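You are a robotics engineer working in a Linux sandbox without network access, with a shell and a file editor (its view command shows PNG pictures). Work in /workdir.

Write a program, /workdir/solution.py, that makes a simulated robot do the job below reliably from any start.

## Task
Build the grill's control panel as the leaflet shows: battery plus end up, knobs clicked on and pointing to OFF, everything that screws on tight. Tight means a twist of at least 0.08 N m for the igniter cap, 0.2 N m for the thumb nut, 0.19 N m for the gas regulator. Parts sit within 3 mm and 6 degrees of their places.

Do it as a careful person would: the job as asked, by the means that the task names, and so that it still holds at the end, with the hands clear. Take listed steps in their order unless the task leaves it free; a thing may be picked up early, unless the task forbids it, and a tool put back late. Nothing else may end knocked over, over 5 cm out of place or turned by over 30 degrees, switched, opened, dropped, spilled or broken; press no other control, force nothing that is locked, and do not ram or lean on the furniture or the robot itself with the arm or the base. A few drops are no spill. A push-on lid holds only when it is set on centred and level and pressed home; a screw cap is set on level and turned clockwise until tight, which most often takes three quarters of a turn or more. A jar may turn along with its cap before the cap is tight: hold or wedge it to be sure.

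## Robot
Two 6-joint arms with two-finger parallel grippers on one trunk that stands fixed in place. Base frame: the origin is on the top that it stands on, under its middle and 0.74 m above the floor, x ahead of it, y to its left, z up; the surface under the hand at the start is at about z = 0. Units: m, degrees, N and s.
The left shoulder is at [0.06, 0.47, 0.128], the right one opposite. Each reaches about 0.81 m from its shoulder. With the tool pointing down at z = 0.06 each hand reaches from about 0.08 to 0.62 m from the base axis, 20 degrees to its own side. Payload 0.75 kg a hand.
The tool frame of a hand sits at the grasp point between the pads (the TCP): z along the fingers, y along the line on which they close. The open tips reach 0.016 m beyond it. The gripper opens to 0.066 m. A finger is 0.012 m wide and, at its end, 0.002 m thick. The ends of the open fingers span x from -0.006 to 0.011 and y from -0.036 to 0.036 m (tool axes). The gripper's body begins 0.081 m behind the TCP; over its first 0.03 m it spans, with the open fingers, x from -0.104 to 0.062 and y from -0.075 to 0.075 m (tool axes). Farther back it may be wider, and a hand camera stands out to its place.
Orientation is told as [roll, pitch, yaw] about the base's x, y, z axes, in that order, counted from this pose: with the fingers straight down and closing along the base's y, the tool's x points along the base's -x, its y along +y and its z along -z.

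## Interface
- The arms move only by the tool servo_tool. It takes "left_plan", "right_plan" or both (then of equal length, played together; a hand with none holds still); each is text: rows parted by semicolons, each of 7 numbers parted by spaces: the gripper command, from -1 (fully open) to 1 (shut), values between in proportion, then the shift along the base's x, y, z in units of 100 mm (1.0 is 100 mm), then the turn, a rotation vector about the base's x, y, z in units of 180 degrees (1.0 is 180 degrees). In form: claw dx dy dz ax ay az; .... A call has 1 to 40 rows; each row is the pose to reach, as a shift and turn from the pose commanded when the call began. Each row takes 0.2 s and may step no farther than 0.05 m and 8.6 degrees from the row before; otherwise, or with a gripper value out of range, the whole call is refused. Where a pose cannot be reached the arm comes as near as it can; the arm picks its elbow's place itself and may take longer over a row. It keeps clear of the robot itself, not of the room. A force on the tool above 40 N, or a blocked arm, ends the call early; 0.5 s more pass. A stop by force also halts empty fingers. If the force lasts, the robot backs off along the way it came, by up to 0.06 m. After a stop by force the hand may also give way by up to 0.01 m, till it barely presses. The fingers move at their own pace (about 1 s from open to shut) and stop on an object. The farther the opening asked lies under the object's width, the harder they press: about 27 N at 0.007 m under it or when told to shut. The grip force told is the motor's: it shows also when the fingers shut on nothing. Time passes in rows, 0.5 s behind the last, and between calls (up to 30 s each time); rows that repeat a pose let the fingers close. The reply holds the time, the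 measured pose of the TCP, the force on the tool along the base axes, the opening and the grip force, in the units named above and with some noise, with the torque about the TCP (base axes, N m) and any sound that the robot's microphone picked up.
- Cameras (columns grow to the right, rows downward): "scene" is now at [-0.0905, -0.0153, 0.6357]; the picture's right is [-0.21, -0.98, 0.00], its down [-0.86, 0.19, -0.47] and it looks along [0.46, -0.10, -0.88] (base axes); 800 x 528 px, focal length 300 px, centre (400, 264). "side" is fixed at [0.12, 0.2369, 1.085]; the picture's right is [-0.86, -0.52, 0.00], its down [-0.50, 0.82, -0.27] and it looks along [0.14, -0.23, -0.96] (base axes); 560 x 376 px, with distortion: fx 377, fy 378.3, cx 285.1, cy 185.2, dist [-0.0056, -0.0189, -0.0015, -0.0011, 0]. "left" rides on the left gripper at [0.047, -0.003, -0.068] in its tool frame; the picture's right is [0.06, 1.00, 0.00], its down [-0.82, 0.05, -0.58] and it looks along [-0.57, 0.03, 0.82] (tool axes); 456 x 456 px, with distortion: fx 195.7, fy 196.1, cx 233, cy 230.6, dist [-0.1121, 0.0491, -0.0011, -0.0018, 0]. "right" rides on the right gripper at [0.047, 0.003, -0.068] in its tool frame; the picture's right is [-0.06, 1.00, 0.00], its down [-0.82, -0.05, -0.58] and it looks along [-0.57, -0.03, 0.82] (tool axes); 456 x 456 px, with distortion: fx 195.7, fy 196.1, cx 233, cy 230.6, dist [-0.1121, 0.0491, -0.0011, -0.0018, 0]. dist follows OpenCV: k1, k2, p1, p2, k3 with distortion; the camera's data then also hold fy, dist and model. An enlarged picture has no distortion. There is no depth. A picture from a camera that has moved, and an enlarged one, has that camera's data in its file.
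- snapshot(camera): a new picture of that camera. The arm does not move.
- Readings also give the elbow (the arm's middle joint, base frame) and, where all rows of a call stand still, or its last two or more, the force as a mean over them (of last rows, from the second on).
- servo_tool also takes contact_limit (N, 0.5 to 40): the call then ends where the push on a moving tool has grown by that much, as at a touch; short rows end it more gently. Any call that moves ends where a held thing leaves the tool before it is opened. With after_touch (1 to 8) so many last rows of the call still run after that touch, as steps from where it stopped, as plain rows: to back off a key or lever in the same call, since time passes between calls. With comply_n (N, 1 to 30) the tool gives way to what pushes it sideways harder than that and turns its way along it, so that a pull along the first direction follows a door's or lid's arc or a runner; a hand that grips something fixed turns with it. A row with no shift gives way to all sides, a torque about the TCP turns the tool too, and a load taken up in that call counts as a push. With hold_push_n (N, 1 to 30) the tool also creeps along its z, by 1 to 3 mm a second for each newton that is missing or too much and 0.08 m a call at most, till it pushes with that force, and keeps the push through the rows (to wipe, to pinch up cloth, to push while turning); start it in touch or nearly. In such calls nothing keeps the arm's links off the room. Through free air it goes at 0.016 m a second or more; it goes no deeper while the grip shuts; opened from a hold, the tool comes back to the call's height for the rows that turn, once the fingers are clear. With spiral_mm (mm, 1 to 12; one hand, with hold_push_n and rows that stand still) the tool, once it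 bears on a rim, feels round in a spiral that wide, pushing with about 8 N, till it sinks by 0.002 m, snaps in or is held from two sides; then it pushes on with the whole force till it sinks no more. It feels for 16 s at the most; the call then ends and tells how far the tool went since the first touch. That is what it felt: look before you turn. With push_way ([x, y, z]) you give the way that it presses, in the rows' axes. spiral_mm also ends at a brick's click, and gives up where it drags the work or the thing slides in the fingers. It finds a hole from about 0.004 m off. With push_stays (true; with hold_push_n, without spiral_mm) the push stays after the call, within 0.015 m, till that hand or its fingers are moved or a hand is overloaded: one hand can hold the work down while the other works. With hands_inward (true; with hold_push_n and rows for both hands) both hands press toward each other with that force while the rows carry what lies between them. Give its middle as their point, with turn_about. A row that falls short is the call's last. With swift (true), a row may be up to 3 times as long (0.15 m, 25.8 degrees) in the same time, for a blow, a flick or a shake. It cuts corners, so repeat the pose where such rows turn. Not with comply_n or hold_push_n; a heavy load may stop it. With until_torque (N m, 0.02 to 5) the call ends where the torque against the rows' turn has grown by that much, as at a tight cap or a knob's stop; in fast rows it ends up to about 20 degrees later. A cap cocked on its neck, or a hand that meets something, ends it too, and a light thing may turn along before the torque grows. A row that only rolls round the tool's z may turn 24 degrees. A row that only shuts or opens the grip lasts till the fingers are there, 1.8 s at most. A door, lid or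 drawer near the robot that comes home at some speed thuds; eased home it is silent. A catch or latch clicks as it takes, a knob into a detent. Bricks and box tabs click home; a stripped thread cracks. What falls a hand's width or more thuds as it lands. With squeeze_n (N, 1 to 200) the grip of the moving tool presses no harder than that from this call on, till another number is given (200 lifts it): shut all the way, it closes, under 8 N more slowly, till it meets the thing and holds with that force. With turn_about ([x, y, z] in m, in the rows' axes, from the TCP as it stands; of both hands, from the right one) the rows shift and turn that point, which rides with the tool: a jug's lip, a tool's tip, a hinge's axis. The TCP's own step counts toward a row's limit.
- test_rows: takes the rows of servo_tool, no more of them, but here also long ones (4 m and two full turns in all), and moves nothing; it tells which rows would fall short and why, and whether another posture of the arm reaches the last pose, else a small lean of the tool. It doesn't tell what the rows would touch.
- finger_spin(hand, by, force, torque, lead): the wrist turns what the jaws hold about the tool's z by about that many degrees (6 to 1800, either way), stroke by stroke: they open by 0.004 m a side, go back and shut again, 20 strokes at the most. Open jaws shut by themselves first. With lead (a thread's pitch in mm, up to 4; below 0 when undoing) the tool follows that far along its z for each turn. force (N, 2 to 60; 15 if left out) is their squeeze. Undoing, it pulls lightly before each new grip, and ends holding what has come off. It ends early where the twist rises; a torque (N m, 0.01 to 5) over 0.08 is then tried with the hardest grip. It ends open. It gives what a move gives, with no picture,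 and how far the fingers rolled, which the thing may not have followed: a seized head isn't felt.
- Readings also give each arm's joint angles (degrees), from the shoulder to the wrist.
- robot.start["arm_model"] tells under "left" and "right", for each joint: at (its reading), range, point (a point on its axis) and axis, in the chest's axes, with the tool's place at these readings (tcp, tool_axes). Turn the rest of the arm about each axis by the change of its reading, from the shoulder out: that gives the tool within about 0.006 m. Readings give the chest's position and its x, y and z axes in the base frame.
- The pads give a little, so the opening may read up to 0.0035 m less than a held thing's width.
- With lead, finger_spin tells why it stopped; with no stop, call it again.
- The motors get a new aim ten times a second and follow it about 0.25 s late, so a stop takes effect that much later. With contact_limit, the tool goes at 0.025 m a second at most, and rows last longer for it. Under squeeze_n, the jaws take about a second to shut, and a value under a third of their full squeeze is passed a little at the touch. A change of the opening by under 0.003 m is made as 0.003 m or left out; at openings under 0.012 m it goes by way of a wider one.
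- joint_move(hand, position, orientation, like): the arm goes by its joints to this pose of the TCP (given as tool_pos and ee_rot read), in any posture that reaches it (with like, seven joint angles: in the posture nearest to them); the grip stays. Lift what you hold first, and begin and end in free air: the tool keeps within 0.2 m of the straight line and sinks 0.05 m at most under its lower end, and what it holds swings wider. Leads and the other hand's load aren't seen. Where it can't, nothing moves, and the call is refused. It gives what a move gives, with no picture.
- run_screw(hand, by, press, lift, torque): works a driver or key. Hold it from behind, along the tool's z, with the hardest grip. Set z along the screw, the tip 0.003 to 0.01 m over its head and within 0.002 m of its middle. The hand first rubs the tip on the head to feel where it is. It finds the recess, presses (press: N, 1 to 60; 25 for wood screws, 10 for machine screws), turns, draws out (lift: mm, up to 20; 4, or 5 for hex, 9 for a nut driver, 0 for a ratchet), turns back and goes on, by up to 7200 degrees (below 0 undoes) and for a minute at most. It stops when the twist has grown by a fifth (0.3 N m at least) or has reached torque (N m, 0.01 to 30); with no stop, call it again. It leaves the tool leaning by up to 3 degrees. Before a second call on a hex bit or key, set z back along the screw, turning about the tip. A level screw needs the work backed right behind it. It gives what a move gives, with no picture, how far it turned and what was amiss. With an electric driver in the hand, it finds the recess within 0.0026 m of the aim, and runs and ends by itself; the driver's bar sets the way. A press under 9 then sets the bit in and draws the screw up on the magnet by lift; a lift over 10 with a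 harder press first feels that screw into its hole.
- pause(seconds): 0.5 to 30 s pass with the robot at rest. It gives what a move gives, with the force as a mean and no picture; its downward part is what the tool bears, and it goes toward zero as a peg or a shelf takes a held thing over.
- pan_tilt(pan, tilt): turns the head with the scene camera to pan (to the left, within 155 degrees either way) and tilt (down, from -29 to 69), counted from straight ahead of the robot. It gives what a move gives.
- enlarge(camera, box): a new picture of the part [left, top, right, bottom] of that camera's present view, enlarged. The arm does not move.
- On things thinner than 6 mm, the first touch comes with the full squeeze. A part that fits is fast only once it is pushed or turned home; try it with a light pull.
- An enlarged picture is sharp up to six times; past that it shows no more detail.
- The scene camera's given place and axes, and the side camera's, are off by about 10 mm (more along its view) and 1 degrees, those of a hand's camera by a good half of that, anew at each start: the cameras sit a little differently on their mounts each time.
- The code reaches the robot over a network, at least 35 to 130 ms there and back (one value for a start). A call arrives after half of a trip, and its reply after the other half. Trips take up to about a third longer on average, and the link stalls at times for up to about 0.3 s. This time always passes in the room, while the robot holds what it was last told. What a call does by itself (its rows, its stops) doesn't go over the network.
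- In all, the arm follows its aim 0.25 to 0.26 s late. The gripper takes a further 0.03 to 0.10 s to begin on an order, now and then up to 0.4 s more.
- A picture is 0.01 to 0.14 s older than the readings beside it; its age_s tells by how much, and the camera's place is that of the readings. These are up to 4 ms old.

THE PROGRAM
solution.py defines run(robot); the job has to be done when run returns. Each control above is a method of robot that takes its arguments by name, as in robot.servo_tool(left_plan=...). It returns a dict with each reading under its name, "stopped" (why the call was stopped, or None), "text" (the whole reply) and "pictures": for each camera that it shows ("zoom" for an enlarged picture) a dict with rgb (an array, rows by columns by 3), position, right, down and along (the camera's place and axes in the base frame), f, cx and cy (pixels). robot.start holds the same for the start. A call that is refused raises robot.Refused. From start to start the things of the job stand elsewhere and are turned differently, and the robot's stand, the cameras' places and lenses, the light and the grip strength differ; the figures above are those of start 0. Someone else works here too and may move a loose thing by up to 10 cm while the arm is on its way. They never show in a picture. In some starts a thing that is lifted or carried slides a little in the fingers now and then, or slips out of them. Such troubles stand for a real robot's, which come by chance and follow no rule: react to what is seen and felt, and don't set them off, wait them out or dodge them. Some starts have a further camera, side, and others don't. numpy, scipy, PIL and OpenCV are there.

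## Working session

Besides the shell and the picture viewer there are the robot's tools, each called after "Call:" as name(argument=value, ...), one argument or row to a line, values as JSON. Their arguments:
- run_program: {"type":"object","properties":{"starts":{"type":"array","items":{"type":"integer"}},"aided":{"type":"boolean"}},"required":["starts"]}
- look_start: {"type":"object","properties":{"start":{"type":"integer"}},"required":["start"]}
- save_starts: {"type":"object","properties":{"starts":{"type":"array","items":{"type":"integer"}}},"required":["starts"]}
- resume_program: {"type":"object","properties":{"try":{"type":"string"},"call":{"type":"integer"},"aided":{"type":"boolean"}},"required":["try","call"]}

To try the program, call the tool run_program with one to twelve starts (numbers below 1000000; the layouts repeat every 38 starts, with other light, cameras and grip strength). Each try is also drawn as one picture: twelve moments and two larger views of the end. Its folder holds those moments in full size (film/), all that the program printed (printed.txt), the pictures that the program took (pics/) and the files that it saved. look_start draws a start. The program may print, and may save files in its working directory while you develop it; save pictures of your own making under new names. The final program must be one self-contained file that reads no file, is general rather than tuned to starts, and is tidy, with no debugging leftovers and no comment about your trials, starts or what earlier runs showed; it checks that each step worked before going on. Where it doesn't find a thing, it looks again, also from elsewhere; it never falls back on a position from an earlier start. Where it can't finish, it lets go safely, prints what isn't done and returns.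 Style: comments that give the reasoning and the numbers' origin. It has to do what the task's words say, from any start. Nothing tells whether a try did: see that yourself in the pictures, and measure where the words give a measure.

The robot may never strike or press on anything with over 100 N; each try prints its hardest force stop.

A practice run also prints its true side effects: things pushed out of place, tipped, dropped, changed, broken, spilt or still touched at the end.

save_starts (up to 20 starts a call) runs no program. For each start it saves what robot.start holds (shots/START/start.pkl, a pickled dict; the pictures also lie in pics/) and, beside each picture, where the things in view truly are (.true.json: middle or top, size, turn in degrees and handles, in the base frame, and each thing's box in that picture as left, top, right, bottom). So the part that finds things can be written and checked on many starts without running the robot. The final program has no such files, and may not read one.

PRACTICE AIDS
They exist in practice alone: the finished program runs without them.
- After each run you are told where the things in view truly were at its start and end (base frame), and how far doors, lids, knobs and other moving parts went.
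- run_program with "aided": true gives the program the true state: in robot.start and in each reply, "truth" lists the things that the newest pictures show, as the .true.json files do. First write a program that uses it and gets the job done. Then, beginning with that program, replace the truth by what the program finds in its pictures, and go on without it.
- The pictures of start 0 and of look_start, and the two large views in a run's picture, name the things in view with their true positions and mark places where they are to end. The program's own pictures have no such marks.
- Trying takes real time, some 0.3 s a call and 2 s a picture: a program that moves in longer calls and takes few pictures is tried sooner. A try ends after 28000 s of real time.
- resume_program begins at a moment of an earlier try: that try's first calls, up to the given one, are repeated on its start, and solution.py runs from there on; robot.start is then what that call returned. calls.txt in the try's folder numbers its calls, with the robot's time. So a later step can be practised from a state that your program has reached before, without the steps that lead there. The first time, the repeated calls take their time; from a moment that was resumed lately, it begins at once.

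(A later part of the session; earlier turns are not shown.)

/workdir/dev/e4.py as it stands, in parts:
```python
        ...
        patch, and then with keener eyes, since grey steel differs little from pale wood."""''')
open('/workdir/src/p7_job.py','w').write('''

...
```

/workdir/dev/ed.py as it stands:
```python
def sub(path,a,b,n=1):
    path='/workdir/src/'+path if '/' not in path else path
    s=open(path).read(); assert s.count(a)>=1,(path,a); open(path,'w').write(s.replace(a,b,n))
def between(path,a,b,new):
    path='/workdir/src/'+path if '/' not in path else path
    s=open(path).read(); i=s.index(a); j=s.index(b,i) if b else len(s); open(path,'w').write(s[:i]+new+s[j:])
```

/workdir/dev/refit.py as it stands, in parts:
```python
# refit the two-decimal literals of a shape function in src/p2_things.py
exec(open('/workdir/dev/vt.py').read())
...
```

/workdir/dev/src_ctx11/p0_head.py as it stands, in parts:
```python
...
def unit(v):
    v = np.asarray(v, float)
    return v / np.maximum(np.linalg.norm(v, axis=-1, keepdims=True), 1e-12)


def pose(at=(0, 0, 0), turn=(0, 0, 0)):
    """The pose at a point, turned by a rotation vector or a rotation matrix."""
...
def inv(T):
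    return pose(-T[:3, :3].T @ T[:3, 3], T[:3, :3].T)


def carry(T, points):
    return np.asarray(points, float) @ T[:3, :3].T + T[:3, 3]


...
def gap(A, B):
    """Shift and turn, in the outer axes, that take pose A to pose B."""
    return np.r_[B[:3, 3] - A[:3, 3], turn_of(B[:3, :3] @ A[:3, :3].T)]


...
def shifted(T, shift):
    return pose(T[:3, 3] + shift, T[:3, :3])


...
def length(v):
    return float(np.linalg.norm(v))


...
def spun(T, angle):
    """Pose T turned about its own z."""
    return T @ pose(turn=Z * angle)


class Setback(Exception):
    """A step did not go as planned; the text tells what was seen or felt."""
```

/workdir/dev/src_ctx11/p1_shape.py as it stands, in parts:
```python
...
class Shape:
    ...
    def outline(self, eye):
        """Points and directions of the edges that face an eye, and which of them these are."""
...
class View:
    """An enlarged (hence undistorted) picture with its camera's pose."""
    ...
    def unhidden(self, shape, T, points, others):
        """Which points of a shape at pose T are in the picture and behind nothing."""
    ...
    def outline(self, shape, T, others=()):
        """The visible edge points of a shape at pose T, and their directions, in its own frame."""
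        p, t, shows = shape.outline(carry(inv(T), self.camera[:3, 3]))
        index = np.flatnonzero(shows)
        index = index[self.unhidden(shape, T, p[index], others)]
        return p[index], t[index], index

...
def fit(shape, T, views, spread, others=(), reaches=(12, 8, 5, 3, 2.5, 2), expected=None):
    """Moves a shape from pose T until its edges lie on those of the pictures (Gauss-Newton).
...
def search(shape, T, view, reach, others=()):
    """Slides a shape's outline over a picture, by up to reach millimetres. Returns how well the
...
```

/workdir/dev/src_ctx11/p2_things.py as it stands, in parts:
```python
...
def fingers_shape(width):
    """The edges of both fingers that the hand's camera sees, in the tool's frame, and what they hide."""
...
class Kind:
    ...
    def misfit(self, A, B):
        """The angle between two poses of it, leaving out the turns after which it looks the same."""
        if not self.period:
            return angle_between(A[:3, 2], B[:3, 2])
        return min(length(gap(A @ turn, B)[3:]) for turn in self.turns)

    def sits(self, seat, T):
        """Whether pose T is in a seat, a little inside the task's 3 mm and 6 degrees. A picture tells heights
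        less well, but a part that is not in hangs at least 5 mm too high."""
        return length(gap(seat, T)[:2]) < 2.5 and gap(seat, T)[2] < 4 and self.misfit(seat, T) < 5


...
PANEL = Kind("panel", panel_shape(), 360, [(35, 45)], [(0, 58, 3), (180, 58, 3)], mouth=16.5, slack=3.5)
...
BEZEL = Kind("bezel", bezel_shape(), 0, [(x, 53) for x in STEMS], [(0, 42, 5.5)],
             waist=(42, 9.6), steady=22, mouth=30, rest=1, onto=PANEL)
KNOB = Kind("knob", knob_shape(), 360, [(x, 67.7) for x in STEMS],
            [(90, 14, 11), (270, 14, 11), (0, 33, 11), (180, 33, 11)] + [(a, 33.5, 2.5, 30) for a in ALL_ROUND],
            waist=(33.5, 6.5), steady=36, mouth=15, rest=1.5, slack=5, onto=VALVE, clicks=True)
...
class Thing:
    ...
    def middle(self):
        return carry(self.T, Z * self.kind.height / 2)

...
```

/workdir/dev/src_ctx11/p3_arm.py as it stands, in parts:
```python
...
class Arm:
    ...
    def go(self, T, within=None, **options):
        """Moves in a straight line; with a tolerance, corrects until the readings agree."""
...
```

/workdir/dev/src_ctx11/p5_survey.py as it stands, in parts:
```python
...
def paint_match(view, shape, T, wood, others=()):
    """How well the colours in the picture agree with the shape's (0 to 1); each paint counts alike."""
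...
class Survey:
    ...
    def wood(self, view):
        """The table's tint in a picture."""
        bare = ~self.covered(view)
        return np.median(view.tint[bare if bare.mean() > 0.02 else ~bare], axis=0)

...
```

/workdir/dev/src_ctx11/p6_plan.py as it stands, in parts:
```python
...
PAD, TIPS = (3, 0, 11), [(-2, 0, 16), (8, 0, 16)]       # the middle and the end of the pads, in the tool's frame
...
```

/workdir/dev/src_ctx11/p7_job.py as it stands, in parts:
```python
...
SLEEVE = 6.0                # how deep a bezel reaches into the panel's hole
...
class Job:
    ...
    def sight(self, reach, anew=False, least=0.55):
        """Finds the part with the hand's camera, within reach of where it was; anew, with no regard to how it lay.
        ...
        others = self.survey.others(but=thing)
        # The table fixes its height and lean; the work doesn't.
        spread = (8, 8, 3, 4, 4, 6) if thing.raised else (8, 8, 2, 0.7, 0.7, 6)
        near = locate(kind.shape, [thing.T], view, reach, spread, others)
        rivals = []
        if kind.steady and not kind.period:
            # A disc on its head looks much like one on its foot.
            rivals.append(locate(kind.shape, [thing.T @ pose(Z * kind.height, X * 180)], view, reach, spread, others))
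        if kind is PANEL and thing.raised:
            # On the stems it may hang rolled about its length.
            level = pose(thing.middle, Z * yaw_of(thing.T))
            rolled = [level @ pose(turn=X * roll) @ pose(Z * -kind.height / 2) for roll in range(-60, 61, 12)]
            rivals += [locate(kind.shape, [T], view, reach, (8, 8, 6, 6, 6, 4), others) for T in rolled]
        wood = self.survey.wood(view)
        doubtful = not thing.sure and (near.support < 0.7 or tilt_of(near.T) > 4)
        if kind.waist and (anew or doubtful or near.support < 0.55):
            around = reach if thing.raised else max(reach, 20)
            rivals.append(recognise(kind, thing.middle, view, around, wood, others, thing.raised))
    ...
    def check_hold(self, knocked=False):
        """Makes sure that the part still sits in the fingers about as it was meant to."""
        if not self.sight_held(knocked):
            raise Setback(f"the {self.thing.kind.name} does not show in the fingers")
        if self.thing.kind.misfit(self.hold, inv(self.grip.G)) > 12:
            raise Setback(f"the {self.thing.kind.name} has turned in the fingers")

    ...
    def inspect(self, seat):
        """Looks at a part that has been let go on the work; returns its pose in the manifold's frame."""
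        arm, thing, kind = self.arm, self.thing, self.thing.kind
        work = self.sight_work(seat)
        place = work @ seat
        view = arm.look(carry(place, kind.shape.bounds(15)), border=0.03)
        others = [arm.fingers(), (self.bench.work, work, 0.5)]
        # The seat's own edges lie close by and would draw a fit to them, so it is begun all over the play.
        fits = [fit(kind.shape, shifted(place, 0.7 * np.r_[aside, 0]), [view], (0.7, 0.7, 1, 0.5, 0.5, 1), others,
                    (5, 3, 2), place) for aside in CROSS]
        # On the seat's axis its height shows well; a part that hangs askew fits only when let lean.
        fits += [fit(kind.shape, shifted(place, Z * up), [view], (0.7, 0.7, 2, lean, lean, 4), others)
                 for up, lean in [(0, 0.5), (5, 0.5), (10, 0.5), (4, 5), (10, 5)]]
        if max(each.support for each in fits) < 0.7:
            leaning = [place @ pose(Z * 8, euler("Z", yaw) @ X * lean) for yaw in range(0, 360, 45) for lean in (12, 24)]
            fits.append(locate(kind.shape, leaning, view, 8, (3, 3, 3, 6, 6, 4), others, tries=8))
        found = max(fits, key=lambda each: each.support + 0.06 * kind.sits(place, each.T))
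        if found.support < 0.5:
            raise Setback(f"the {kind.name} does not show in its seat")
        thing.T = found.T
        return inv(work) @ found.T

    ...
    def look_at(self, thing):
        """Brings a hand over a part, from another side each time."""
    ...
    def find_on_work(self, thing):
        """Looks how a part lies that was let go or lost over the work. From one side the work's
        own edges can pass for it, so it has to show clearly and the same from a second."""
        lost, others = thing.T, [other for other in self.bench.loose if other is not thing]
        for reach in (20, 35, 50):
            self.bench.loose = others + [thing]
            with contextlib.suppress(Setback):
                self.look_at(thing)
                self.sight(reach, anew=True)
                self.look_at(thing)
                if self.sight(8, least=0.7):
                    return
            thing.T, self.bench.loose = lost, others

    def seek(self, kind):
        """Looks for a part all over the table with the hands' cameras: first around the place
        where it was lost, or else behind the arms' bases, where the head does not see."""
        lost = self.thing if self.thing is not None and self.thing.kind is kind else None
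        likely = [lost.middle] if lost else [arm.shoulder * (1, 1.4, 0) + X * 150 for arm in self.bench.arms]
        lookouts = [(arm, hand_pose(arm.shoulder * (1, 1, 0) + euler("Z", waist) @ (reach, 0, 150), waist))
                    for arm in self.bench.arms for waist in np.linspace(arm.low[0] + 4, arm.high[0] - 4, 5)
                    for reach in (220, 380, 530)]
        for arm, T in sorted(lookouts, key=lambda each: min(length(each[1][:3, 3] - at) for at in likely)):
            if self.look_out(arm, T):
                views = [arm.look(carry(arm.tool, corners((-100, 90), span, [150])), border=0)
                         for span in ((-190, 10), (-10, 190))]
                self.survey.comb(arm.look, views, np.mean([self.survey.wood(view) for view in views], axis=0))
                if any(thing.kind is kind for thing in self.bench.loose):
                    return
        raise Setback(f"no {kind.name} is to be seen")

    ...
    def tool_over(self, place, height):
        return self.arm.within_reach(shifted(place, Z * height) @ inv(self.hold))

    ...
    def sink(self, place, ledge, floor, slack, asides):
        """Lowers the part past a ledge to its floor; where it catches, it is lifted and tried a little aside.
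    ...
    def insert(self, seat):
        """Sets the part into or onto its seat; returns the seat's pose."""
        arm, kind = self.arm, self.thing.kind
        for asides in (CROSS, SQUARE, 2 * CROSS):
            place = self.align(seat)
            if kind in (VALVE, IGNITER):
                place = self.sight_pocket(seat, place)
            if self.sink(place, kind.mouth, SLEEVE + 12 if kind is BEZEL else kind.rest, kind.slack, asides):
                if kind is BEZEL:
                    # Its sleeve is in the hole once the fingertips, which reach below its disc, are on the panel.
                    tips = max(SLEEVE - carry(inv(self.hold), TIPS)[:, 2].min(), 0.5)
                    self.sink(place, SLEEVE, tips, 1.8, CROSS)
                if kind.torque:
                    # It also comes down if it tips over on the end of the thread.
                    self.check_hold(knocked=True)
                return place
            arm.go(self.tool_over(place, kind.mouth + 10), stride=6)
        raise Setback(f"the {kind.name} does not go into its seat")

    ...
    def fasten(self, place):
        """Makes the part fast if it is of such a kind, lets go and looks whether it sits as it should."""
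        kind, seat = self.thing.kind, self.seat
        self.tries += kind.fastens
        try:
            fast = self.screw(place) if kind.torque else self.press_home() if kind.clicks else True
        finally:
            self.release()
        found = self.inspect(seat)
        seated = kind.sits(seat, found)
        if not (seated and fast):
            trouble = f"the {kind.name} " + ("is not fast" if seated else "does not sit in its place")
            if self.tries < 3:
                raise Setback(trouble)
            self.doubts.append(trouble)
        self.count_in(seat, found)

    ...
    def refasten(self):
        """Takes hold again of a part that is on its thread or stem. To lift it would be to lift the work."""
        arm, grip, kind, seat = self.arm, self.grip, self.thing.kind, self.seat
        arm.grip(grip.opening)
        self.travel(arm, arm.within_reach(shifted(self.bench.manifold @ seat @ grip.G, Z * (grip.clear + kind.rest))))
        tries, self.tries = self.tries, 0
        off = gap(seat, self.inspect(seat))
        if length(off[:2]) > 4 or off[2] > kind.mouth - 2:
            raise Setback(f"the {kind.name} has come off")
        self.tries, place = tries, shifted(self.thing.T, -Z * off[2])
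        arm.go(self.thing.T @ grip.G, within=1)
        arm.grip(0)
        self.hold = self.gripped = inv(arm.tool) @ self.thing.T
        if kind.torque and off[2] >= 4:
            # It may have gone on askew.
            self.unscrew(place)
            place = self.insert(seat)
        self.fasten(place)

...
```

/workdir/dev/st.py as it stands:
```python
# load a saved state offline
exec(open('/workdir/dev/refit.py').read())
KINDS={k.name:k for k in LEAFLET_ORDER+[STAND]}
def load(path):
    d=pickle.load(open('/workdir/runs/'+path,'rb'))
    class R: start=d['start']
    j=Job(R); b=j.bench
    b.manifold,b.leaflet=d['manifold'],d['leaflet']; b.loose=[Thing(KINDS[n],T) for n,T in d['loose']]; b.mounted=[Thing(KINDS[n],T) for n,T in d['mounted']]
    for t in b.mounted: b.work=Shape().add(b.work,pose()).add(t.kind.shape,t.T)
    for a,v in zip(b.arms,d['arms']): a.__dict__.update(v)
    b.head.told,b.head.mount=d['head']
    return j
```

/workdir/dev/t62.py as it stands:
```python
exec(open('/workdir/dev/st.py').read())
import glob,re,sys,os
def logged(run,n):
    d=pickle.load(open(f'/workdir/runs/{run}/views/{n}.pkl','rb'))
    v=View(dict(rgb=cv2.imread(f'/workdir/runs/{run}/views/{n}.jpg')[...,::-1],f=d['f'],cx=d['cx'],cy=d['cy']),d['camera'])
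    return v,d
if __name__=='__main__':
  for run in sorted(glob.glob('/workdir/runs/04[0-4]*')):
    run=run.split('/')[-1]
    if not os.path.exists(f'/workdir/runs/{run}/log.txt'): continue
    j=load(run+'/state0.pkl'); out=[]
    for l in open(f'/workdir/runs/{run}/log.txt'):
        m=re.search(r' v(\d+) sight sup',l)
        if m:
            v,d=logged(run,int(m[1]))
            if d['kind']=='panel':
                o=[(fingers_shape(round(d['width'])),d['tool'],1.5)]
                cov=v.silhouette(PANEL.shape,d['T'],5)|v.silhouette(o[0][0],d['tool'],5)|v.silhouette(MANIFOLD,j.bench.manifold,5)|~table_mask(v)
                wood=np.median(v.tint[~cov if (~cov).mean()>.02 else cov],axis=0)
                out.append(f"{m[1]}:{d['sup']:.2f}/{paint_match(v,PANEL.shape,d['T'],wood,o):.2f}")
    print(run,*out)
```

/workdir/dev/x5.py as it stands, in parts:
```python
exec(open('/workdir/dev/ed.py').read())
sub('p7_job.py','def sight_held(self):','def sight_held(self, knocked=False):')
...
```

```bash
cd /workdir; cat dev/ed.py; cat > /tmp/e.py <<'E'
exec(open('/workdir/dev/ed.py').read())
f='src/p7_job.py'
sub(f,'''        if kind is PANEL and thing.raised:
''','''        if kind is KNOB:
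            # Only its stripe, which is hidden while it lies on its side, tells one end from the other.
            reverse = fit(kind.shape, spun(near.T, 180), [view], spread, others)
            rivals += [reverse] * (reverse.support > near.support + 0.08)
        if kind is PANEL and thing.raised:
''')
sub(f,'''        if max(each.support for each in fits) < 0.7:
''','''        if kind is KNOB:
            fits.append(fit(kind.shape, spun(place, 180), [view], (0.7, 0.7, 2, 0.5, 0.5, 4), others))
        if max(each.support for each in fits) < 0.7:
''')
sub(f,'''        if found.support < 0.5:
            raise Setback(f"the {kind.name} does not show in its seat")
''','''        # The rim of an empty seat can pass for two thirds of the part's edges, but has another colour.
        painted = paint_match(view, kind.shape, found.T, self.survey.wood(view), others) > 0.35
        if found.support < (0.5 if painted else 0.8):
            raise Setback(f"the {kind.name} does not show in its seat")
''')
between(f,'''            if self.sink(place, kind.mouth, SLEEVE + 12''','''            arm.go(self.tool_over(place, kind.mouth + 10), stride=6)
''','''            down = self.sink(place, kind.mouth, SLEEVE + 12 if kind is BEZEL else kind.rest, kind.slack, asides)
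            if down and kind is BEZEL:
                # Its sleeve is in the hole once the fingertips, which reach below its disc, are on the panel.
                tips = max(SLEEVE - carry(inv(self.hold), TIPS)[:, 2].min(), 0.5)
                down = self.sink(place, SLEEVE, tips, 1.8, asides)
            if down:
                if kind.torque:
                    # It also comes down if it tips over on the end of the thread.
                    self.check_hold(knocked=True)
                return place
''')
sub(f,'''        off = gap(seat, self.inspect(seat))
        if length(off[:2]) > 4 or off[2] > kind.mouth - 2:
''','''        found = self.inspect(seat)
        off = gap(seat, found)
        if length(off[:2]) > 4 or off[2] > kind.mouth - 2 or kind.clicks and kind.misfit(seat, found) > 8:
''')
between(f,'''        lost, others = thing.T, [other''','''    def seek(self, kind):
''','''        others = [other for other in self.bench.loose if other is not thing]
        # It has stayed about where it was, or rolled off that onto the panel or the manifold's plate.
        deck = 59 if any(each.kind is PANEL for each in self.bench.mounted) else 20
        lost, fallen = thing.T, shifted(thing.T, Z * (deck + 13 - thing.middle[2]))
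        for T, reach in ((lost, 20), (fallen, 40), (lost, 35), (fallen, 60)):
            thing.T, self.bench.loose = T, others + [thing]
            with contextlib.suppress(Setback):
                self.look_at(thing)
                self.sight(reach, anew=True)
                self.look_at(thing)
                if self.sight(8, least=0.7):
                    return
        thing.T, self.bench.loose = lost, others

''')
sub('src/p2_things.py','''        """Whether pose T is in a seat, a little inside the task's 3 mm and 6 degrees. A picture tells heights
        less well, but a part that is not in hangs at least 5 mm too high."""
        return length(gap(seat, T)[:2]) < 2.5 and gap(seat, T)[2] < 4 and self.misfit(seat, T) < 5''',
'''        """Whether pose T is in a seat: a little inside the task's 3 mm and 6 degrees, where a picture tells that well."""
        return length(gap(seat, T)[:2]) < 2.5 and gap(seat, T)[2] < 3 and self.misfit(seat, T) < 5''')
E
python3 /tmp/e.py; sed -n '/def insert/,/def regrip/p;/def find_on_work/,/def seek/p' src/p7_job.py
```

```text
def sub(path,a,b,n=1):
    path='/workdir/src/'+path if '/' not in path else path
    s=open(path).read(); assert s.count(a)>=1,(path,a); open(path,'w').write(s.replace(a,b,n))
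def between(path,a,b,new):
    path='/workdir/src/'+path if '/' not in path else path
    s=open(path).read(); i=s.index(a); j=s.index(b,i) if b else len(s); open(path,'w').write(s[:i]+new+s[j:])
    def find_on_work(self, thing):
        """Looks how a part lies that was let go or lost over the work. From one side the work's
        own edges can pass for it, so it has to show clearly and the same from a second."""
        others = [other for other in self.bench.loose if other is not thing]
        # It has stayed about where it was, or rolled off that onto the panel or the manifold's plate.
        deck = 59 if any(each.kind is PANEL for each in self.bench.mounted) else 20
        lost, fallen = thing.T, shifted(thing.T, Z * (deck + 13 - thing.middle[2]))
        for T, reach in ((lost, 20), (fallen, 40), (lost, 35), (fallen, 60)):
            thing.T, self.bench.loose = T, others + [thing]
            with contextlib.suppress(Setback):
                self.look_at(thing)
                self.sight(reach, anew=True)
                self.look_at(thing)
                if self.sight(8, least=0.7):
                    return
        thing.T, self.bench.loose = lost, others

    def seek(self, kind):
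    def insert(self, seat):
        """Sets the part into or onto its seat; returns the seat's pose."""
        arm, kind = self.arm, self.thing.kind
        for asides in (CROSS, SQUARE, 2 * CROSS):
            place = self.align(seat)
            if kind in (VALVE, IGNITER):
                place = self.sight_pocket(seat, place)
            down = self.sink(place, kind.mouth, SLEEVE + 12 if kind is BEZEL else kind.rest, kind.slack, asides)
            if down and kind is BEZEL:
                # Its sleeve is in the hole once the fingertips, which reach below its disc, are on the panel.
                tips = max(SLEEVE - carry(inv(self.hold), TIPS)[:, 2].min(), 0.5)
                down = self.sink(place, SLEEVE, tips, 1.8, asides)
            if down:
                if kind.torque:
                    # It also comes down if it tips over on the end of the thread.
                    self.check_hold(knocked=True)
                return place
            arm.go(self.tool_over(place, kind.mouth + 10), stride=6)
        raise Setback(f"the {kind.name} does not go into its seat")

    def regrip(self, place, roll):
```

```bash
cd /workdir; cat > dev/t72.py <<'E'
exec(open('/workdir/dev/t62.py').read().split("if __name__")[0])
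old=View.outline
def new(self,shape,T,others=()):
    eye=carry(inv(T),self.camera[:3,3]); p,t,shows=shape.outline(eye)
    index=np.flatnonzero(shows&(np.abs((unit(p-eye)*t).sum(1))<0.975))
    index=index[self.unhidden(shape,T,p[index],others)]
    return p[index],t[index],index
D=collections.defaultdict(list)
for run in ['048_start86','041_start17','040_start13','041_start5']:
    for l in open(f'/workdir/runs/{run}/log.txt'):
        m=re.search(r' v(\d+) (sight|sight_held) sup',l)
        if m:
            v,d=logged(run,int(m[1])); k=KINDS[d['kind']]
            o=[(fingers_shape(round(d['width'])),d['tool'] if m[2]=='sight' else pose(),1.5)]; r=[]
            for f in (old,new):
                View.outline=f; x=fit(k.shape,d['T'],[v],(.3,)*6,o,(2,)); r+=[round(x.support,2),x.count]
            D[d['kind']].append(r[2]-r[0])
            if abs(r[2]-r[0])>.04: print(run,m[1],m[2],d['kind'],r)
print({k:np.round(np.percentile(v,[0,50,100]),2) for k,v in D.items()})
E
python3 dev/t72.py
```

```text
048_start86 23 sight valve [0.83, 275, 0.78, 211]
048_start86 25 sight_held valve [0.84, 203, 0.9, 126]
048_start86 250 sight knob [0.61, 266, 0.56, 218]
048_start86 343 sight_held knob [0.85, 188, 0.89, 171]
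048_start86 427 sight_held battery [0.88, 147, 0.69, 61]
040_start13 118 sight_held thumb nut [0.75, 113, 0.85, 93]
041_start5 43 sight igniter [0.84, 473, 0.79, 343]
041_start5 46 sight_held igniter [0.75, 352, 0.71, 288]
041_start5 47 sight_held igniter [0.62, 353, 0.74, 294]
041_start5 48 sight_held igniter [0.56, 244, 0.5, 202]
{'valve': array([-0.05,  0.  ,  0.06]), 'igniter': array([-0.06,  0.  ,  0.12]), 'panel': array([0., 0., 0.]), 'thumb nut': array([0. , 0. , 0.1]), 'bezel': array([-0.02,  0.  ,  0.01]), 'knob': array([-0.05,  0.  ,  0.04]), 'battery': array([-0.19,  0.  ,  0.  ]), 'igniter cap': array([0., 0., 0.]), 'regulator': array([0., 0., 0.])}
```

```bash
cd /workdir; cat > /tmp/e.py <<'E'
exec(open('/workdir/dev/ed.py').read())
sub('src/p1_shape.py','''        p, t, shows = shape.outline(carry(inv(T), self.camera[:3, 3]))
        index = np.flatnonzero(shows)
''','''        eye = carry(inv(T), self.camera[:3, 3])
        p, t, shows = shape.outline(eye)
        # An edge that is seen end on is a mere dot, and would fit anywhere.
        index = np.flatnonzero(shows & (np.abs((unit(p - eye) * t).sum(1)) < 0.975))
''')
E
python3 /tmp/e.py; echo '{}' > dev/cfg.json; python3 dev/build.py dev/h.py; python3 -c "import ast;ast.parse(open('solution.py').read())"
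```

```text
2283 lines
```

Call:
run_program(
  starts=[90,91,92,93,94,95,76,77,78,79],
  aided=true,
)

```text
start 90: the program ran to its end; ended at 1426 s after 916 calls; force stops 0; side effects: none; picture: runs/049_start90/film.png
truly, at the start (base frame, m): gas manifold middle [0.34, 0.045, 0.036], turned -90.0 degrees; gas valve middle [0.245, 0.379, 0.031], turned 52.0 degrees; knob bezel middle [0.226, 0.109, 0.007], turned -36.0 degrees; gas valve middle [0.533, 0.293, 0.031], turned -85.0 degrees; knob bezel middle [0.23, 0.253, 0.007], turned 115.0 degrees; gas valve middle [0.241, 0.315, 0.031], turned 178.0 degrees; knob bezel middle [0.151, -0.273, 0.007], turned -32.0 degrees; spark igniter middle [0.473, 0.245, 0.026], turned 14.0 degrees; igniter battery middle [0.365, -0.286, 0.025], turned 97.0 degrees; front panel middle [0.477, 0.023, 0.007], turned -97.0 degrees; burner knob middle [0.359, -0.369, 0.013], turned -55.0 degrees; burner knob middle [0.458, -0.324, 0.013], turned 125.0 degrees; burner knob middle [0.508, -0.241, 0.013], turned 37.0 degrees; thumb nut middle [0.266, -0.188, 0.008], turned -35.0 degrees; thumb nut middle [0.043, -0.094, 0.008], turned -171.0 degrees; igniter cap middle [0.433, -0.185, 0.015], turned 86.0 degrees
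truly, at the end (base frame, m): gas manifold middle [0.338, 0.045, 0.036], turned -90.0 degrees; gas valve middle [0.345, 0.04, 0.051], turned -90.0 degrees; knob bezel middle [0.338, 0.041, 0.06], turned -137.0 degrees; gas valve middle [0.346, -0.022, 0.051], turned -90.0 degrees; knob bezel middle [0.338, 0.102, 0.06], turned 106.0 degrees; gas valve middle [0.345, 0.102, 0.051], turned -90.0 degrees; knob bezel middle [0.339, -0.02, 0.06], turned -2.0 degrees; spark igniter middle [0.339, -0.088, 0.046], turned 87.0 degrees; igniter battery middle [0.339, -0.087, 0.055], turned 139.0 degrees; front panel middle [0.338, 0.011, 0.052], turned -90.0 degrees; burner knob middle [0.339, -0.022, 0.081], turned -89.0 degrees; burner knob middle [0.338, 0.04, 0.081], turned -90.0 degrees; burner knob middle [0.338, 0.102, 0.081], turned -88.0 degrees; thumb nut middle [0.337, 0.155, 0.066], turned -70.0 degrees; thumb nut middle [0.339, -0.135, 0.066], turned -108.0 degrees; igniter cap middle [0.339, -0.088, 0.077], turned -7.0 degrees
All parts are mounted.
mounted 16 cpu 74 wall 948

start 91: the program ran to its end; ended at 1887 s after 1263 calls; force stops 0; side effects: none; picture: runs/049_start91/film.png
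truly, at the start (base frame, m): gas manifold middle [0.325, 0.142, 0.036], turned -92.0 degrees; gas valve middle [0.359, 0.614, 0.031], turned -126.0 degrees; knob bezel middle [0.41, 0.423, 0.007], turned 84.0 degrees; gas valve middle [0.098, 0.339, 0.031], turned 32.0 degrees; knob bezel middle [0.225, -0.137, 0.007], turned 116.0 degrees; gas valve middle [0.512, 0.37, 0.031], turned -33.0 degrees; knob bezel middle [0.475, -0.106, 0.007], turned 66.0 degrees; spark igniter middle [0.069, 0.245, 0.026], turned -49.0 degrees; igniter battery middle [0.127, 0.105, 0.025], turned -163.0 degrees; front panel middle [0.454, 0.123, 0.007], turned -89.0 degrees; burner knob middle [0.31, -0.219, 0.013], turned 35.0 degrees; burner knob middle [0.124, -0.303, 0.013], turned 25.0 degrees; burner knob middle [0.411, -0.272, 0.013], turned -32.0 degrees; thumb nut middle [0.402, -0.126, 0.008], turned 167.0 degrees; thumb nut middle [0.426, -0.177, 0.008], turned -21.0 degrees; igniter cap middle [0.203, 0.126, 0.015], turned -84.0 degrees
truly, at the end (base frame, m): gas manifold middle [0.325, 0.142, 0.036], turned -92.0 degrees; gas valve middle [0.332, 0.137, 0.051], turned -92.0 degrees; knob bezel middle [0.328, 0.199, 0.06], turned 84.0 degrees; gas valve middle [0.331, 0.075, 0.051], turned -92.0 degrees; knob bezel middle [0.324, 0.075, 0.06], turned 54.0 degrees; gas valve middle [0.334, 0.198, 0.051], turned -92.0 degrees; knob bezel middle [0.326, 0.137, 0.06], turned -43.0 degrees; spark igniter middle [0.321, 0.009, 0.046], turned 85.0 degrees; igniter battery middle [0.321, 0.009, 0.055], turned -50.0 degrees; front panel middle [0.325, 0.108, 0.052], turned -92.0 degrees; burner knob middle [0.327, 0.199, 0.081], turned -91.0 degrees; burner knob middle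 [0.324, 0.075, 0.081], turned -92.0 degrees; burner knob middle [0.325, 0.137, 0.081], turned -92.0 degrees; thumb nut middle [0.319, -0.038, 0.066], turned 112.0 degrees; thumb nut middle [0.328, 0.252, 0.066], turned -179.0 degrees; igniter cap middle [0.321, 0.009, 0.077], turned -178.0 degrees
Trying again, because the battery does not show in its seat.
Trying again, because the battery does not show in the fingers.
Trying again, because the battery is not where it was.
Trying again, because the battery is not where it was.
Trying again, because the battery is not where it was.
All parts are mounted.
mounted 16 cpu 130 wall 1237

start 92: the program ran to its end; ended at 1333 s after 895 calls; force stops 0; side effects: none; picture: runs/049_start92/film.png
truly, at the start (base frame, m): gas manifold middle [0.305, 0.093, 0.036], turned -88.0 degrees; gas valve middle [0.095, 0.149, 0.031], turned -104.0 degrees; knob bezel middle [0.415, 0.482, 0.007], turned -167.0 degrees; gas valve middle [0.404, 0.321, 0.031], turned -92.0 degrees; knob bezel middle [0.044, 0.26, 0.007], turned -16.0 degrees; gas valve middle [0.325, 0.391, 0.031], turned -85.0 degrees; knob bezel middle [0.145, -0.045, 0.007], turned 0.0 degrees; spark igniter middle [0.205, 0.416, 0.026], turned 171.0 degrees; igniter battery middle [0.178, 0.008, 0.025], turned -41.0 degrees; front panel middle [0.463, 0.104, 0.007], turned -86.0 degrees; burner knob middle [0.416, -0.229, 0.013], turned -11.0 degrees; burner knob middle [0.026, -0.304, 0.013], turned -69.0 degrees; burner knob middle [0.34, -0.304, 0.013], turned 71.0 degrees; thumb nut middle [0.432, -0.091, 0.008], turned 19.0 degrees; thumb nut middle [0.479, -0.152, 0.008], turned -69.0 degrees; igniter cap middle [0.077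, -0.177, 0.015], turned -117.0 degrees
truly, at the end (base frame, m): gas manifold middle [0.303, 0.094, 0.036], turned -88.0 degrees; gas valve middle [0.313, 0.028, 0.051], turned -87.0 degrees; knob bezel middle [0.3, 0.151, 0.06], turned -164.0 degrees; gas valve middle [0.308, 0.152, 0.051], turned -88.0 degrees; knob bezel middle [0.303, 0.089, 0.06], turned -28.0 degrees; gas valve middle [0.31, 0.09, 0.051], turned -88.0 degrees; knob bezel middle [0.305, 0.028, 0.06], turned -148.0 degrees; spark igniter middle [0.309, -0.039, 0.046], turned -91.0 degrees; igniter battery middle [0.309, -0.039, 0.055], turned 30.0 degrees; front panel middle [0.304, 0.06, 0.052], turned -88.0 degrees; burner knob middle [0.303, 0.089, 0.081], turned -87.0 degrees; burner knob middle [0.306, 0.027, 0.081], turned -88.0 degrees; burner knob middle [0.301, 0.151, 0.081], turned -89.0 degrees; thumb nut middle [0.31, -0.086, 0.066], turned 55.0 degrees; thumb nut middle [0.299, 0.204, 0.066], turned 121.0 degrees; igniter cap middle [0.309, -0.039, 0.077], turned -180.0 degrees
All parts are mounted.
mounted 16 cpu 103 wall 976

start 93: the program ran to its end; ended at 1295 s after 844 calls; force stops 0; side effects: none; picture: runs/049_start93/film.png
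truly, at the start (base frame, m): gas manifold middle [0.333, 0.031, 0.036], turned -91.0 degrees; gas valve middle [0.515, 0.275, 0.031], turned -105.0 degrees; knob bezel middle [0.186, 0.277, 0.007], turned 100.0 degrees; gas valve middle [0.166, -0.023, 0.031], turned 81.0 degrees; knob bezel middle [0.289, 0.437, 0.007], turned -26.0 degrees; gas valve middle [0.351, 0.29, 0.031], turned 76.0 degrees; knob bezel middle [0.455, -0.173, 0.007], turned -44.0 degrees; spark igniter middle [0.253, 0.342, 0.026], turned 160.0 degrees; igniter battery middle [0.46, -0.298, 0.025], turned -62.0 degrees; front panel middle [0.476, 0.074, 0.007], turned -95.0 degrees; burner knob middle [0.245, -0.398, 0.013], turned -26.0 degrees; burner knob middle [0.177, -0.156, 0.013], turned -100.0 degrees; burner knob middle [0.217, -0.082, 0.013], turned 133.0 degrees; thumb nut middle [0.29, -0.252, 0.008], turned -135.0 degrees; thumb nut middle [0.218, 0.165, 0.008], turned -172.0 degrees; igniter cap middle [0.038, -0.117, 0.015], turned -144.0 degrees
truly, at the end (base frame, m): gas manifold middle [0.331, 0.032, 0.036], turned -91.0 degrees; gas valve middle [0.338, 0.027, 0.051], turned -91.0 degrees; knob bezel middle [0.332, 0.026, 0.06], turned 70.0 degrees; gas valve middle [0.338, -0.035, 0.051], turned -91.0 degrees; knob bezel middle [0.334, 0.087, 0.06], turned -13.0 degrees; gas valve middle [0.34, 0.088, 0.051], turned -91.0 degrees; knob bezel middle [0.331, -0.036, 0.06], turned 150.0 degrees; spark igniter middle [0.329, -0.101, 0.046], turned 86.0 degrees; igniter battery middle [0.329, -0.102, 0.055], turned -141.0 degrees; front panel middle [0.331, -0.004, 0.052], turned -91.0 degrees; burner knob middle [0.331, 0.027, 0.081], turned -91.0 degrees; burner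 knob middle [0.331, -0.035, 0.081], turned -92.0 degrees; burner knob middle [0.333, 0.088, 0.081], turned -91.0 degrees; thumb nut middle [0.328, -0.148, 0.066], turned 155.0 degrees; thumb nut middle [0.333, 0.142, 0.066], turned -178.0 degrees; igniter cap middle [0.329, -0.101, 0.077], turned 60.0 degrees
All parts are mounted.
mounted 16 cpu 63 wall 883

start 94: the program ran to its end; ended at 1554 s after 1035 calls; force stops 0; side effects: none; picture: runs/049_start94/film.png
truly, at the start (base frame, m): gas manifold middle [0.33, 0.172, 0.036], turned -86.0 degrees; gas valve middle [0.311, 0.418, 0.031], turned -28.0 degrees; knob bezel middle [0.174, -0.029, 0.007], turned 170.0 degrees; gas valve middle [0.384, 0.431, 0.031], turned 110.0 degrees; knob bezel middle [0.174, 0.239, 0.007], turned -115.0 degrees; gas valve middle [0.221, 0.394, 0.031], turned -46.0 degrees; knob bezel middle [0.241, -0.185, 0.007], turned -99.0 degrees; spark igniter middle [0.474, 0.552, 0.026], turned 2.0 degrees; igniter battery middle [0.457, -0.185, 0.025], turned 86.0 degrees; front panel middle [0.463, 0.175, 0.007], turned -85.0 degrees; burner knob middle [0.105, -0.16, 0.013], turned 8.0 degrees; burner knob middle [0.415, -0.298, 0.013], turned -61.0 degrees; burner knob middle [0.444, -0.078, 0.013], turned -142.0 degrees; thumb nut middle [0.269, -0.085, 0.008], turned -84.0 degrees; thumb nut middle [0.194, -0.086, 0.008], turned -121.0 degrees; igniter cap middle [0.538, -0.015, 0.015], turned -179.0 degrees
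truly, at the end (base frame, m): gas manifold middle [0.328, 0.171, 0.036], turned -86.0 degrees; gas valve middle [0.34, 0.106, 0.051], turned -86.0 degrees; knob bezel middle [0.329, 0.165, 0.06], turned 168.0 degrees; gas valve middle [0.331, 0.228, 0.051], turned -86.0 degrees; knob bezel middle [0.326, 0.227, 0.06], turned -161.0 degrees; gas valve middle [0.336, 0.166, 0.051], turned -86.0 degrees; knob bezel middle [0.334, 0.104, 0.06], turned -111.0 degrees; spark igniter middle [0.337, 0.039, 0.046], turned 91.0 degrees; igniter battery middle [0.338, 0.039, 0.055], turned 70.0 degrees; front panel middle [0.331, 0.135, 0.052], turned -86.0 degrees; burner knob middle [0.333, 0.105, 0.081], turned -87.0 degrees; burner knob middle [0.324, 0.227, 0.081], turned -86.0 degrees; burner knob middle [0.329, 0.165, 0.081], turned -86.0 degrees; thumb nut middle [0.321, 0.281, 0.066], turned -28.0 degrees; thumb nut middle [0.34, -0.008, 0.066], turned -93.0 degrees; igniter cap middle [0.337, 0.039, 0.077], turned -1.0 degrees
Trying again, because the left arm stopped: stopped in row 6 (left hand): the held thing left the tool; the commanded pose is now the measured one.
All parts are mounted.
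mounted 16 cpu 140 wall 1050

start 95: the program ran to its end; ended at 1452 s after 910 calls; force stops 0; side effects: none; picture: runs/049_start95/film.png
truly, at the start (base frame, m): gas manifold middle [0.312, -0.02, 0.036], turned -85.0 degrees; gas valve middle [0.183, 0.094, 0.031], turned -10.0 degrees; knob bezel middle [0.085, 0.302, 0.007], turned 35.0 degrees; gas valve middle [0.313, 0.413, 0.031], turned 40.0 degrees; knob bezel middle [0.556, 0.151, 0.007], turned 68.0 degrees; gas valve middle [0.433, 0.172, 0.031], turned -87.0 degrees; knob bezel middle [0.184, -0.179, 0.007], turned 58.0 degrees; spark igniter middle [0.405, 0.279, 0.026], turned 159.0 degrees; igniter battery middle [0.372, -0.276, 0.025], turned 46.0 degrees; front panel middle [0.488, -0.08, 0.007], turned -93.0 degrees; burner knob middle [0.136, -0.312, 0.013], turned 47.0 degrees; burner knob middle [0.486, -0.305, 0.013], turned -126.0 degrees; burner knob middle [0.424, -0.297, 0.013], turned 108.0 degrees; thumb nut middle [0.254, -0.404, 0.008], turned 147.0 degrees; thumb nut middle [0.37, -0.524, 0.008], turned -59.0 degrees; igniter cap middle [0.262, -0.51, 0.015], turned -47.0 degrees
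truly, at the end (base frame, m): gas manifold middle [0.31, -0.02, 0.036], turned -85.0 degrees; gas valve middle [0.324, -0.086, 0.051], turned -85.0 degrees; knob bezel middle [0.317, -0.087, 0.06], turned -79.0 degrees; gas valve middle [0.319, -0.025, 0.051], turned -85.0 degrees; knob bezel middle [0.305, 0.036, 0.06], turned -33.0 degrees; gas valve middle [0.312, 0.038, 0.051], turned -85.0 degrees; knob bezel middle [0.311, -0.025, 0.06], turned 109.0 degrees; spark igniter middle [0.322, -0.152, 0.046], turned -88.0 degrees; igniter battery middle [0.323, -0.152, 0.055], turned 152.0 degrees; front panel middle [0.313, -0.055, 0.052], turned -85.0 degrees; burner knob middle [0.317, -0.086, 0.081], turned -85.0 degrees; burner knob middle [0.305, 0.038, 0.081], turned -85.0 degrees; burner knob middle [0.312, -0.026, 0.081], turned -85.0 degrees; thumb nut middle [0.327, -0.199, 0.066], turned 70.0 degrees; thumb nut middle [0.301, 0.09, 0.066], turned 14.0 degrees; igniter cap middle [0.322, -0.152, 0.077], turned -47.0 degrees
All parts are mounted.
mounted 16 cpu 77 wall 948

start 76: the program ran to its end; ended at 1549 s after 972 calls; force stops 0; side effects: none; picture: runs/049_start76/film.png
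truly, at the start (base frame, m): gas manifold middle [0.334, -0.022, 0.036], turned -88.0 degrees; gas valve middle [0.107, 0.174, 0.031], turned -41.0 degrees; knob bezel middle [0.062, 0.322, 0.007], turned -112.0 degrees; gas valve middle [0.218, 0.005, 0.031], turned 135.0 degrees; knob bezel middle [0.258, -0.274, 0.007], turned 110.0 degrees; gas valve middle [0.296, 0.287, 0.031], turned -85.0 degrees; knob bezel middle [0.128, -0.364, 0.007], turned 174.0 degrees; spark igniter middle [0.379, 0.234, 0.026], turned 108.0 degrees; igniter battery middle [0.239, -0.059, 0.025], turned 58.0 degrees; front panel middle [0.515, 0.11, 0.007], turned 82.0 degrees; burner knob middle [0.451, -0.195, 0.013], turned -26.0 degrees; burner knob middle [0.473, -0.383, 0.013], turned -172.0 degrees; burner knob middle [0.311, -0.393, 0.013], turned 17.0 degrees; thumb nut middle [0.385, -0.269, 0.008], turned 143.0 degrees; thumb nut middle [0.381, -0.533, 0.008], turned 136.0 degrees; igniter cap middle [0.108, 0.005, 0.015], turned -161.0 degrees
truly, at the end (base frame, m): gas manifold middle [0.332, -0.021, 0.036], turned -88.0 degrees; gas valve middle [0.341, -0.087, 0.051], turned -88.0 degrees; knob bezel middle [0.334, -0.088, 0.06], turned 99.0 degrees; gas valve middle [0.339, -0.026, 0.051], turned -88.0 degrees; knob bezel middle [0.33, 0.037, 0.06], turned 20.0 degrees; gas valve middle [0.337, 0.037, 0.051], turned -88.0 degrees; knob bezel middle [0.332, -0.025, 0.06], turned 115.0 degrees; spark igniter middle [0.336, -0.154, 0.046], turned -91.0 degrees; igniter battery middle [0.336, -0.154, 0.055], turned 117.0 degrees; front panel middle [0.332, -0.056, 0.052], turned -88.0 degrees; burner knob middle [0.33, 0.037, 0.081], turned -88.0 degrees; burner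 knob middle [0.332, -0.026, 0.081], turned -89.0 degrees; burner knob middle [0.334, -0.088, 0.081], turned -88.0 degrees; thumb nut middle [0.337, -0.201, 0.066], turned -17.0 degrees; thumb nut middle [0.328, 0.089, 0.066], turned 144.0 degrees; igniter cap middle [0.336, -0.154, 0.077], turned -120.0 degrees
All parts are mounted.
mounted 16 cpu 85 wall 989

start 77: the program ran to its end; ended at 1478 s after 1003 calls; force stops 0; side effects: none; picture: runs/049_start77/film.png
truly, at the start (base frame, m): gas manifold middle [0.333, -0.084, 0.036], turned -92.0 degrees; gas valve middle [0.248, 0.221, 0.031], turned -92.0 degrees; knob bezel middle [0.266, 0.383, 0.007], turned 21.0 degrees; gas valve middle [0.486, 0.2, 0.031], turned -30.0 degrees; knob bezel middle [0.378, 0.167, 0.007], turned 20.0 degrees; gas valve middle [0.223, 0.131, 0.031], turned -148.0 degrees; knob bezel middle [0.084, -0.059, 0.007], turned -33.0 degrees; spark igniter middle [0.106, 0.194, 0.026], turned -73.0 degrees; igniter battery middle [0.184, -0.09, 0.025], turned -98.0 degrees; front panel middle [0.462, -0.027, 0.007], turned -89.0 degrees; burner knob middle [0.31, -0.396, 0.013], turned 44.0 degrees; burner knob middle [0.475, -0.429, 0.013], turned -109.0 degrees; burner knob middle [0.259, -0.456, 0.013], turned -9.0 degrees; thumb nut middle [0.538, -0.078, 0.008], turned -33.0 degrees; thumb nut middle [0.16, 0.006, 0.008], turned -49.0 degrees; igniter cap middle [0.175, -0.342, 0.015], turned -43.0 degrees
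truly, at the end (base frame, m): gas manifold middle [0.331, -0.083, 0.036], turned -92.0 degrees; gas valve middle [0.339, -0.088, 0.051], turned -92.0 degrees; knob bezel middle [0.334, -0.027, 0.06], turned -146.0 degrees; gas valve middle [0.341, -0.026, 0.051], turned -92.0 degrees; knob bezel middle [0.332, -0.088, 0.06], turned 151.0 degrees; gas valve middle [0.336, -0.15, 0.051], turned -92.0 degrees; knob bezel middle [0.329, -0.15, 0.06], turned -18.0 degrees; spark igniter middle [0.326, -0.216, 0.046], turned -95.0 degrees; igniter battery middle [0.326, -0.216, 0.055], turned -71.0 degrees; front panel middle [0.33, -0.118, 0.052], turned -92.0 degrees; burner knob middle [0.332, -0.088, 0.081], turned -92.0 degrees; burner knob middle [0.334, -0.026, 0.081], turned -92.0 degrees; burner knob middle [0.329, -0.149, 0.081], turned -92.0 degrees; thumb nut middle [0.324, -0.263, 0.066], turned 179.0 degrees; thumb nut middle [0.335, 0.027, 0.066], turned 51.0 degrees; igniter cap middle [0.326, -0.216, 0.077], turned -77.0 degrees
Trying again, because the right arm stopped: stopped in row 7 (right hand): the held thing left the tool; the commanded pose is now the measured one.
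All parts are mounted.
mounted 16 cpu 100 wall 1001

start 78: the program ran to its end; ended at 1504 s after 966 calls; force stops 0; side effects: none; picture: runs/049_start78/film.png
truly, at the start (base frame, m): gas manifold middle [0.325, -0.086, 0.036], turned -91.0 degrees; gas valve middle [0.078, 0.336, 0.031], turned 116.0 degrees; knob bezel middle [0.096, -0.022, 0.007], turned 15.0 degrees; gas valve middle [0.161, 0.149, 0.031], turned 119.0 degrees; knob bezel middle [0.232, 0.199, 0.007], turned -96.0 degrees; gas valve middle [0.523, 0.285, 0.031], turned 3.0 degrees; knob bezel middle [0.446, 0.171, 0.007], turned 143.0 degrees; spark igniter middle [0.297, 0.41, 0.026], turned -59.0 degrees; igniter battery middle [0.216, -0.348, 0.025], turned -132.0 degrees; front panel middle [0.473, -0.079, 0.007], turned -90.0 degrees; burner knob middle [0.215, -0.115, 0.013], turned 35.0 degrees; burner knob middle [0.149, -0.203, 0.013], turned -117.0 degrees; burner knob middle [0.284, -0.453, 0.013], turned 72.0 degrees; thumb nut middle [0.093, -0.254, 0.008], turned 114.0 degrees; thumb nut middle [0.202, 0.007, 0.008], turned 78.0 degrees; igniter cap middle [0.461, -0.408, 0.015], turned -48.0 degrees
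truly, at the end (base frame, m): gas manifold middle [0.324, -0.087, 0.036], turned -91.0 degrees; gas valve middle [0.329, -0.153, 0.051], turned -92.0 degrees; knob bezel middle [0.323, -0.154, 0.06], turned 27.0 degrees; gas valve middle [0.331, -0.092, 0.051], turned -91.0 degrees; knob bezel middle [0.324, -0.093, 0.06], turned 23.0 degrees; gas valve middle [0.333, -0.03, 0.051], turned -91.0 degrees; knob bezel middle [0.325, -0.031, 0.06], turned 129.0 degrees; spark igniter middle [0.321, -0.22, 0.046], turned 86.0 degrees; igniter battery middle [0.321, -0.219, 0.055], turned -105.0 degrees; front panel middle [0.323, -0.123, 0.052], turned -91.0 degrees; burner knob middle [0.324, -0.092, 0.081], turned -91.0 degrees; burner knob middle [0.322, -0.153, 0.081], turned -92.0 degrees; burner knob middle [0.326, -0.029, 0.081], turned -91.0 degrees; thumb nut middle [0.32, -0.267, 0.066], turned 57.0 degrees; thumb nut middle [0.326, 0.023, 0.066], turned 71.0 degrees; igniter cap middle [0.321, -0.22, 0.077], turned 53.0 degrees
All parts are mounted.
mounted 16 cpu 87 wall 988

start 79: the program ran to its end; ended at 1336 s after 871 calls; force stops 0; side effects: none; picture: runs/049_start79/film.png
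truly, at the start (base frame, m): gas manifold middle [0.356, 0.017, 0.036], turned -92.0 degrees; gas valve middle [0.462, 0.356, 0.031], turned -64.0 degrees; knob bezel middle [0.195, 0.364, 0.007], turned -90.0 degrees; gas valve middle [0.253, 0.406, 0.031], turned 177.0 degrees; knob bezel middle [0.194, -0.053, 0.007], turned -28.0 degrees; gas valve middle [0.198, 0.529, 0.031], turned -8.0 degrees; knob bezel middle [0.184, 0.035, 0.007], turned -104.0 degrees; spark igniter middle [0.367, 0.265, 0.026], turned 153.0 degrees; igniter battery middle [0.287, -0.251, 0.025], turned 104.0 degrees; front panel middle [0.519, -0.158, 0.007], turned -87.0 degrees; burner knob middle [0.096, -0.24, 0.013], turned 3.0 degrees; burner knob middle [0.329, -0.308, 0.013], turned -169.0 degrees; burner knob middle [0.217, -0.199, 0.013], turned 52.0 degrees; thumb nut middle [0.451, -0.125, 0.008], turned -169.0 degrees; thumb nut middle [0.295, -0.428, 0.008], turned 138.0 degrees; igniter cap middle [0.228, -0.267, 0.015], turned 134.0 degrees
truly, at the end (base frame, m): gas manifold middle [0.354, 0.017, 0.036], turned -91.0 degrees; gas valve middle [0.363, 0.074, 0.051], turned -92.0 degrees; knob bezel middle [0.357, 0.075, 0.06], turned -46.0 degrees; gas valve middle [0.361, 0.013, 0.051], turned -91.0 degrees; knob bezel middle [0.355, 0.014, 0.06], turned -179.0 degrees; gas valve middle [0.36, -0.05, 0.051], turned -92.0 degrees; knob bezel middle [0.353, -0.048, 0.06], turned -91.0 degrees; spark igniter middle [0.351, -0.116, 0.046], turned -94.0 degrees; igniter battery middle [0.351, -0.116, 0.055], turned -154.0 degrees; front panel middle [0.354, -0.017, 0.052], turned -91.0 degrees; burner knob middle [0.356, 0.074, 0.081], turned -92.0 degrees; burner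 knob middle [0.353, -0.05, 0.081], turned -92.0 degrees; burner knob middle [0.354, 0.013, 0.081], turned -91.0 degrees; thumb nut middle [0.349, -0.163, 0.066], turned -59.0 degrees; thumb nut middle [0.356, 0.127, 0.066], turned 146.0 degrees; igniter cap middle [0.351, -0.116, 0.077], turned -142.0 degrees
All parts are mounted.
mounted 16 cpu 70 wall 907
```

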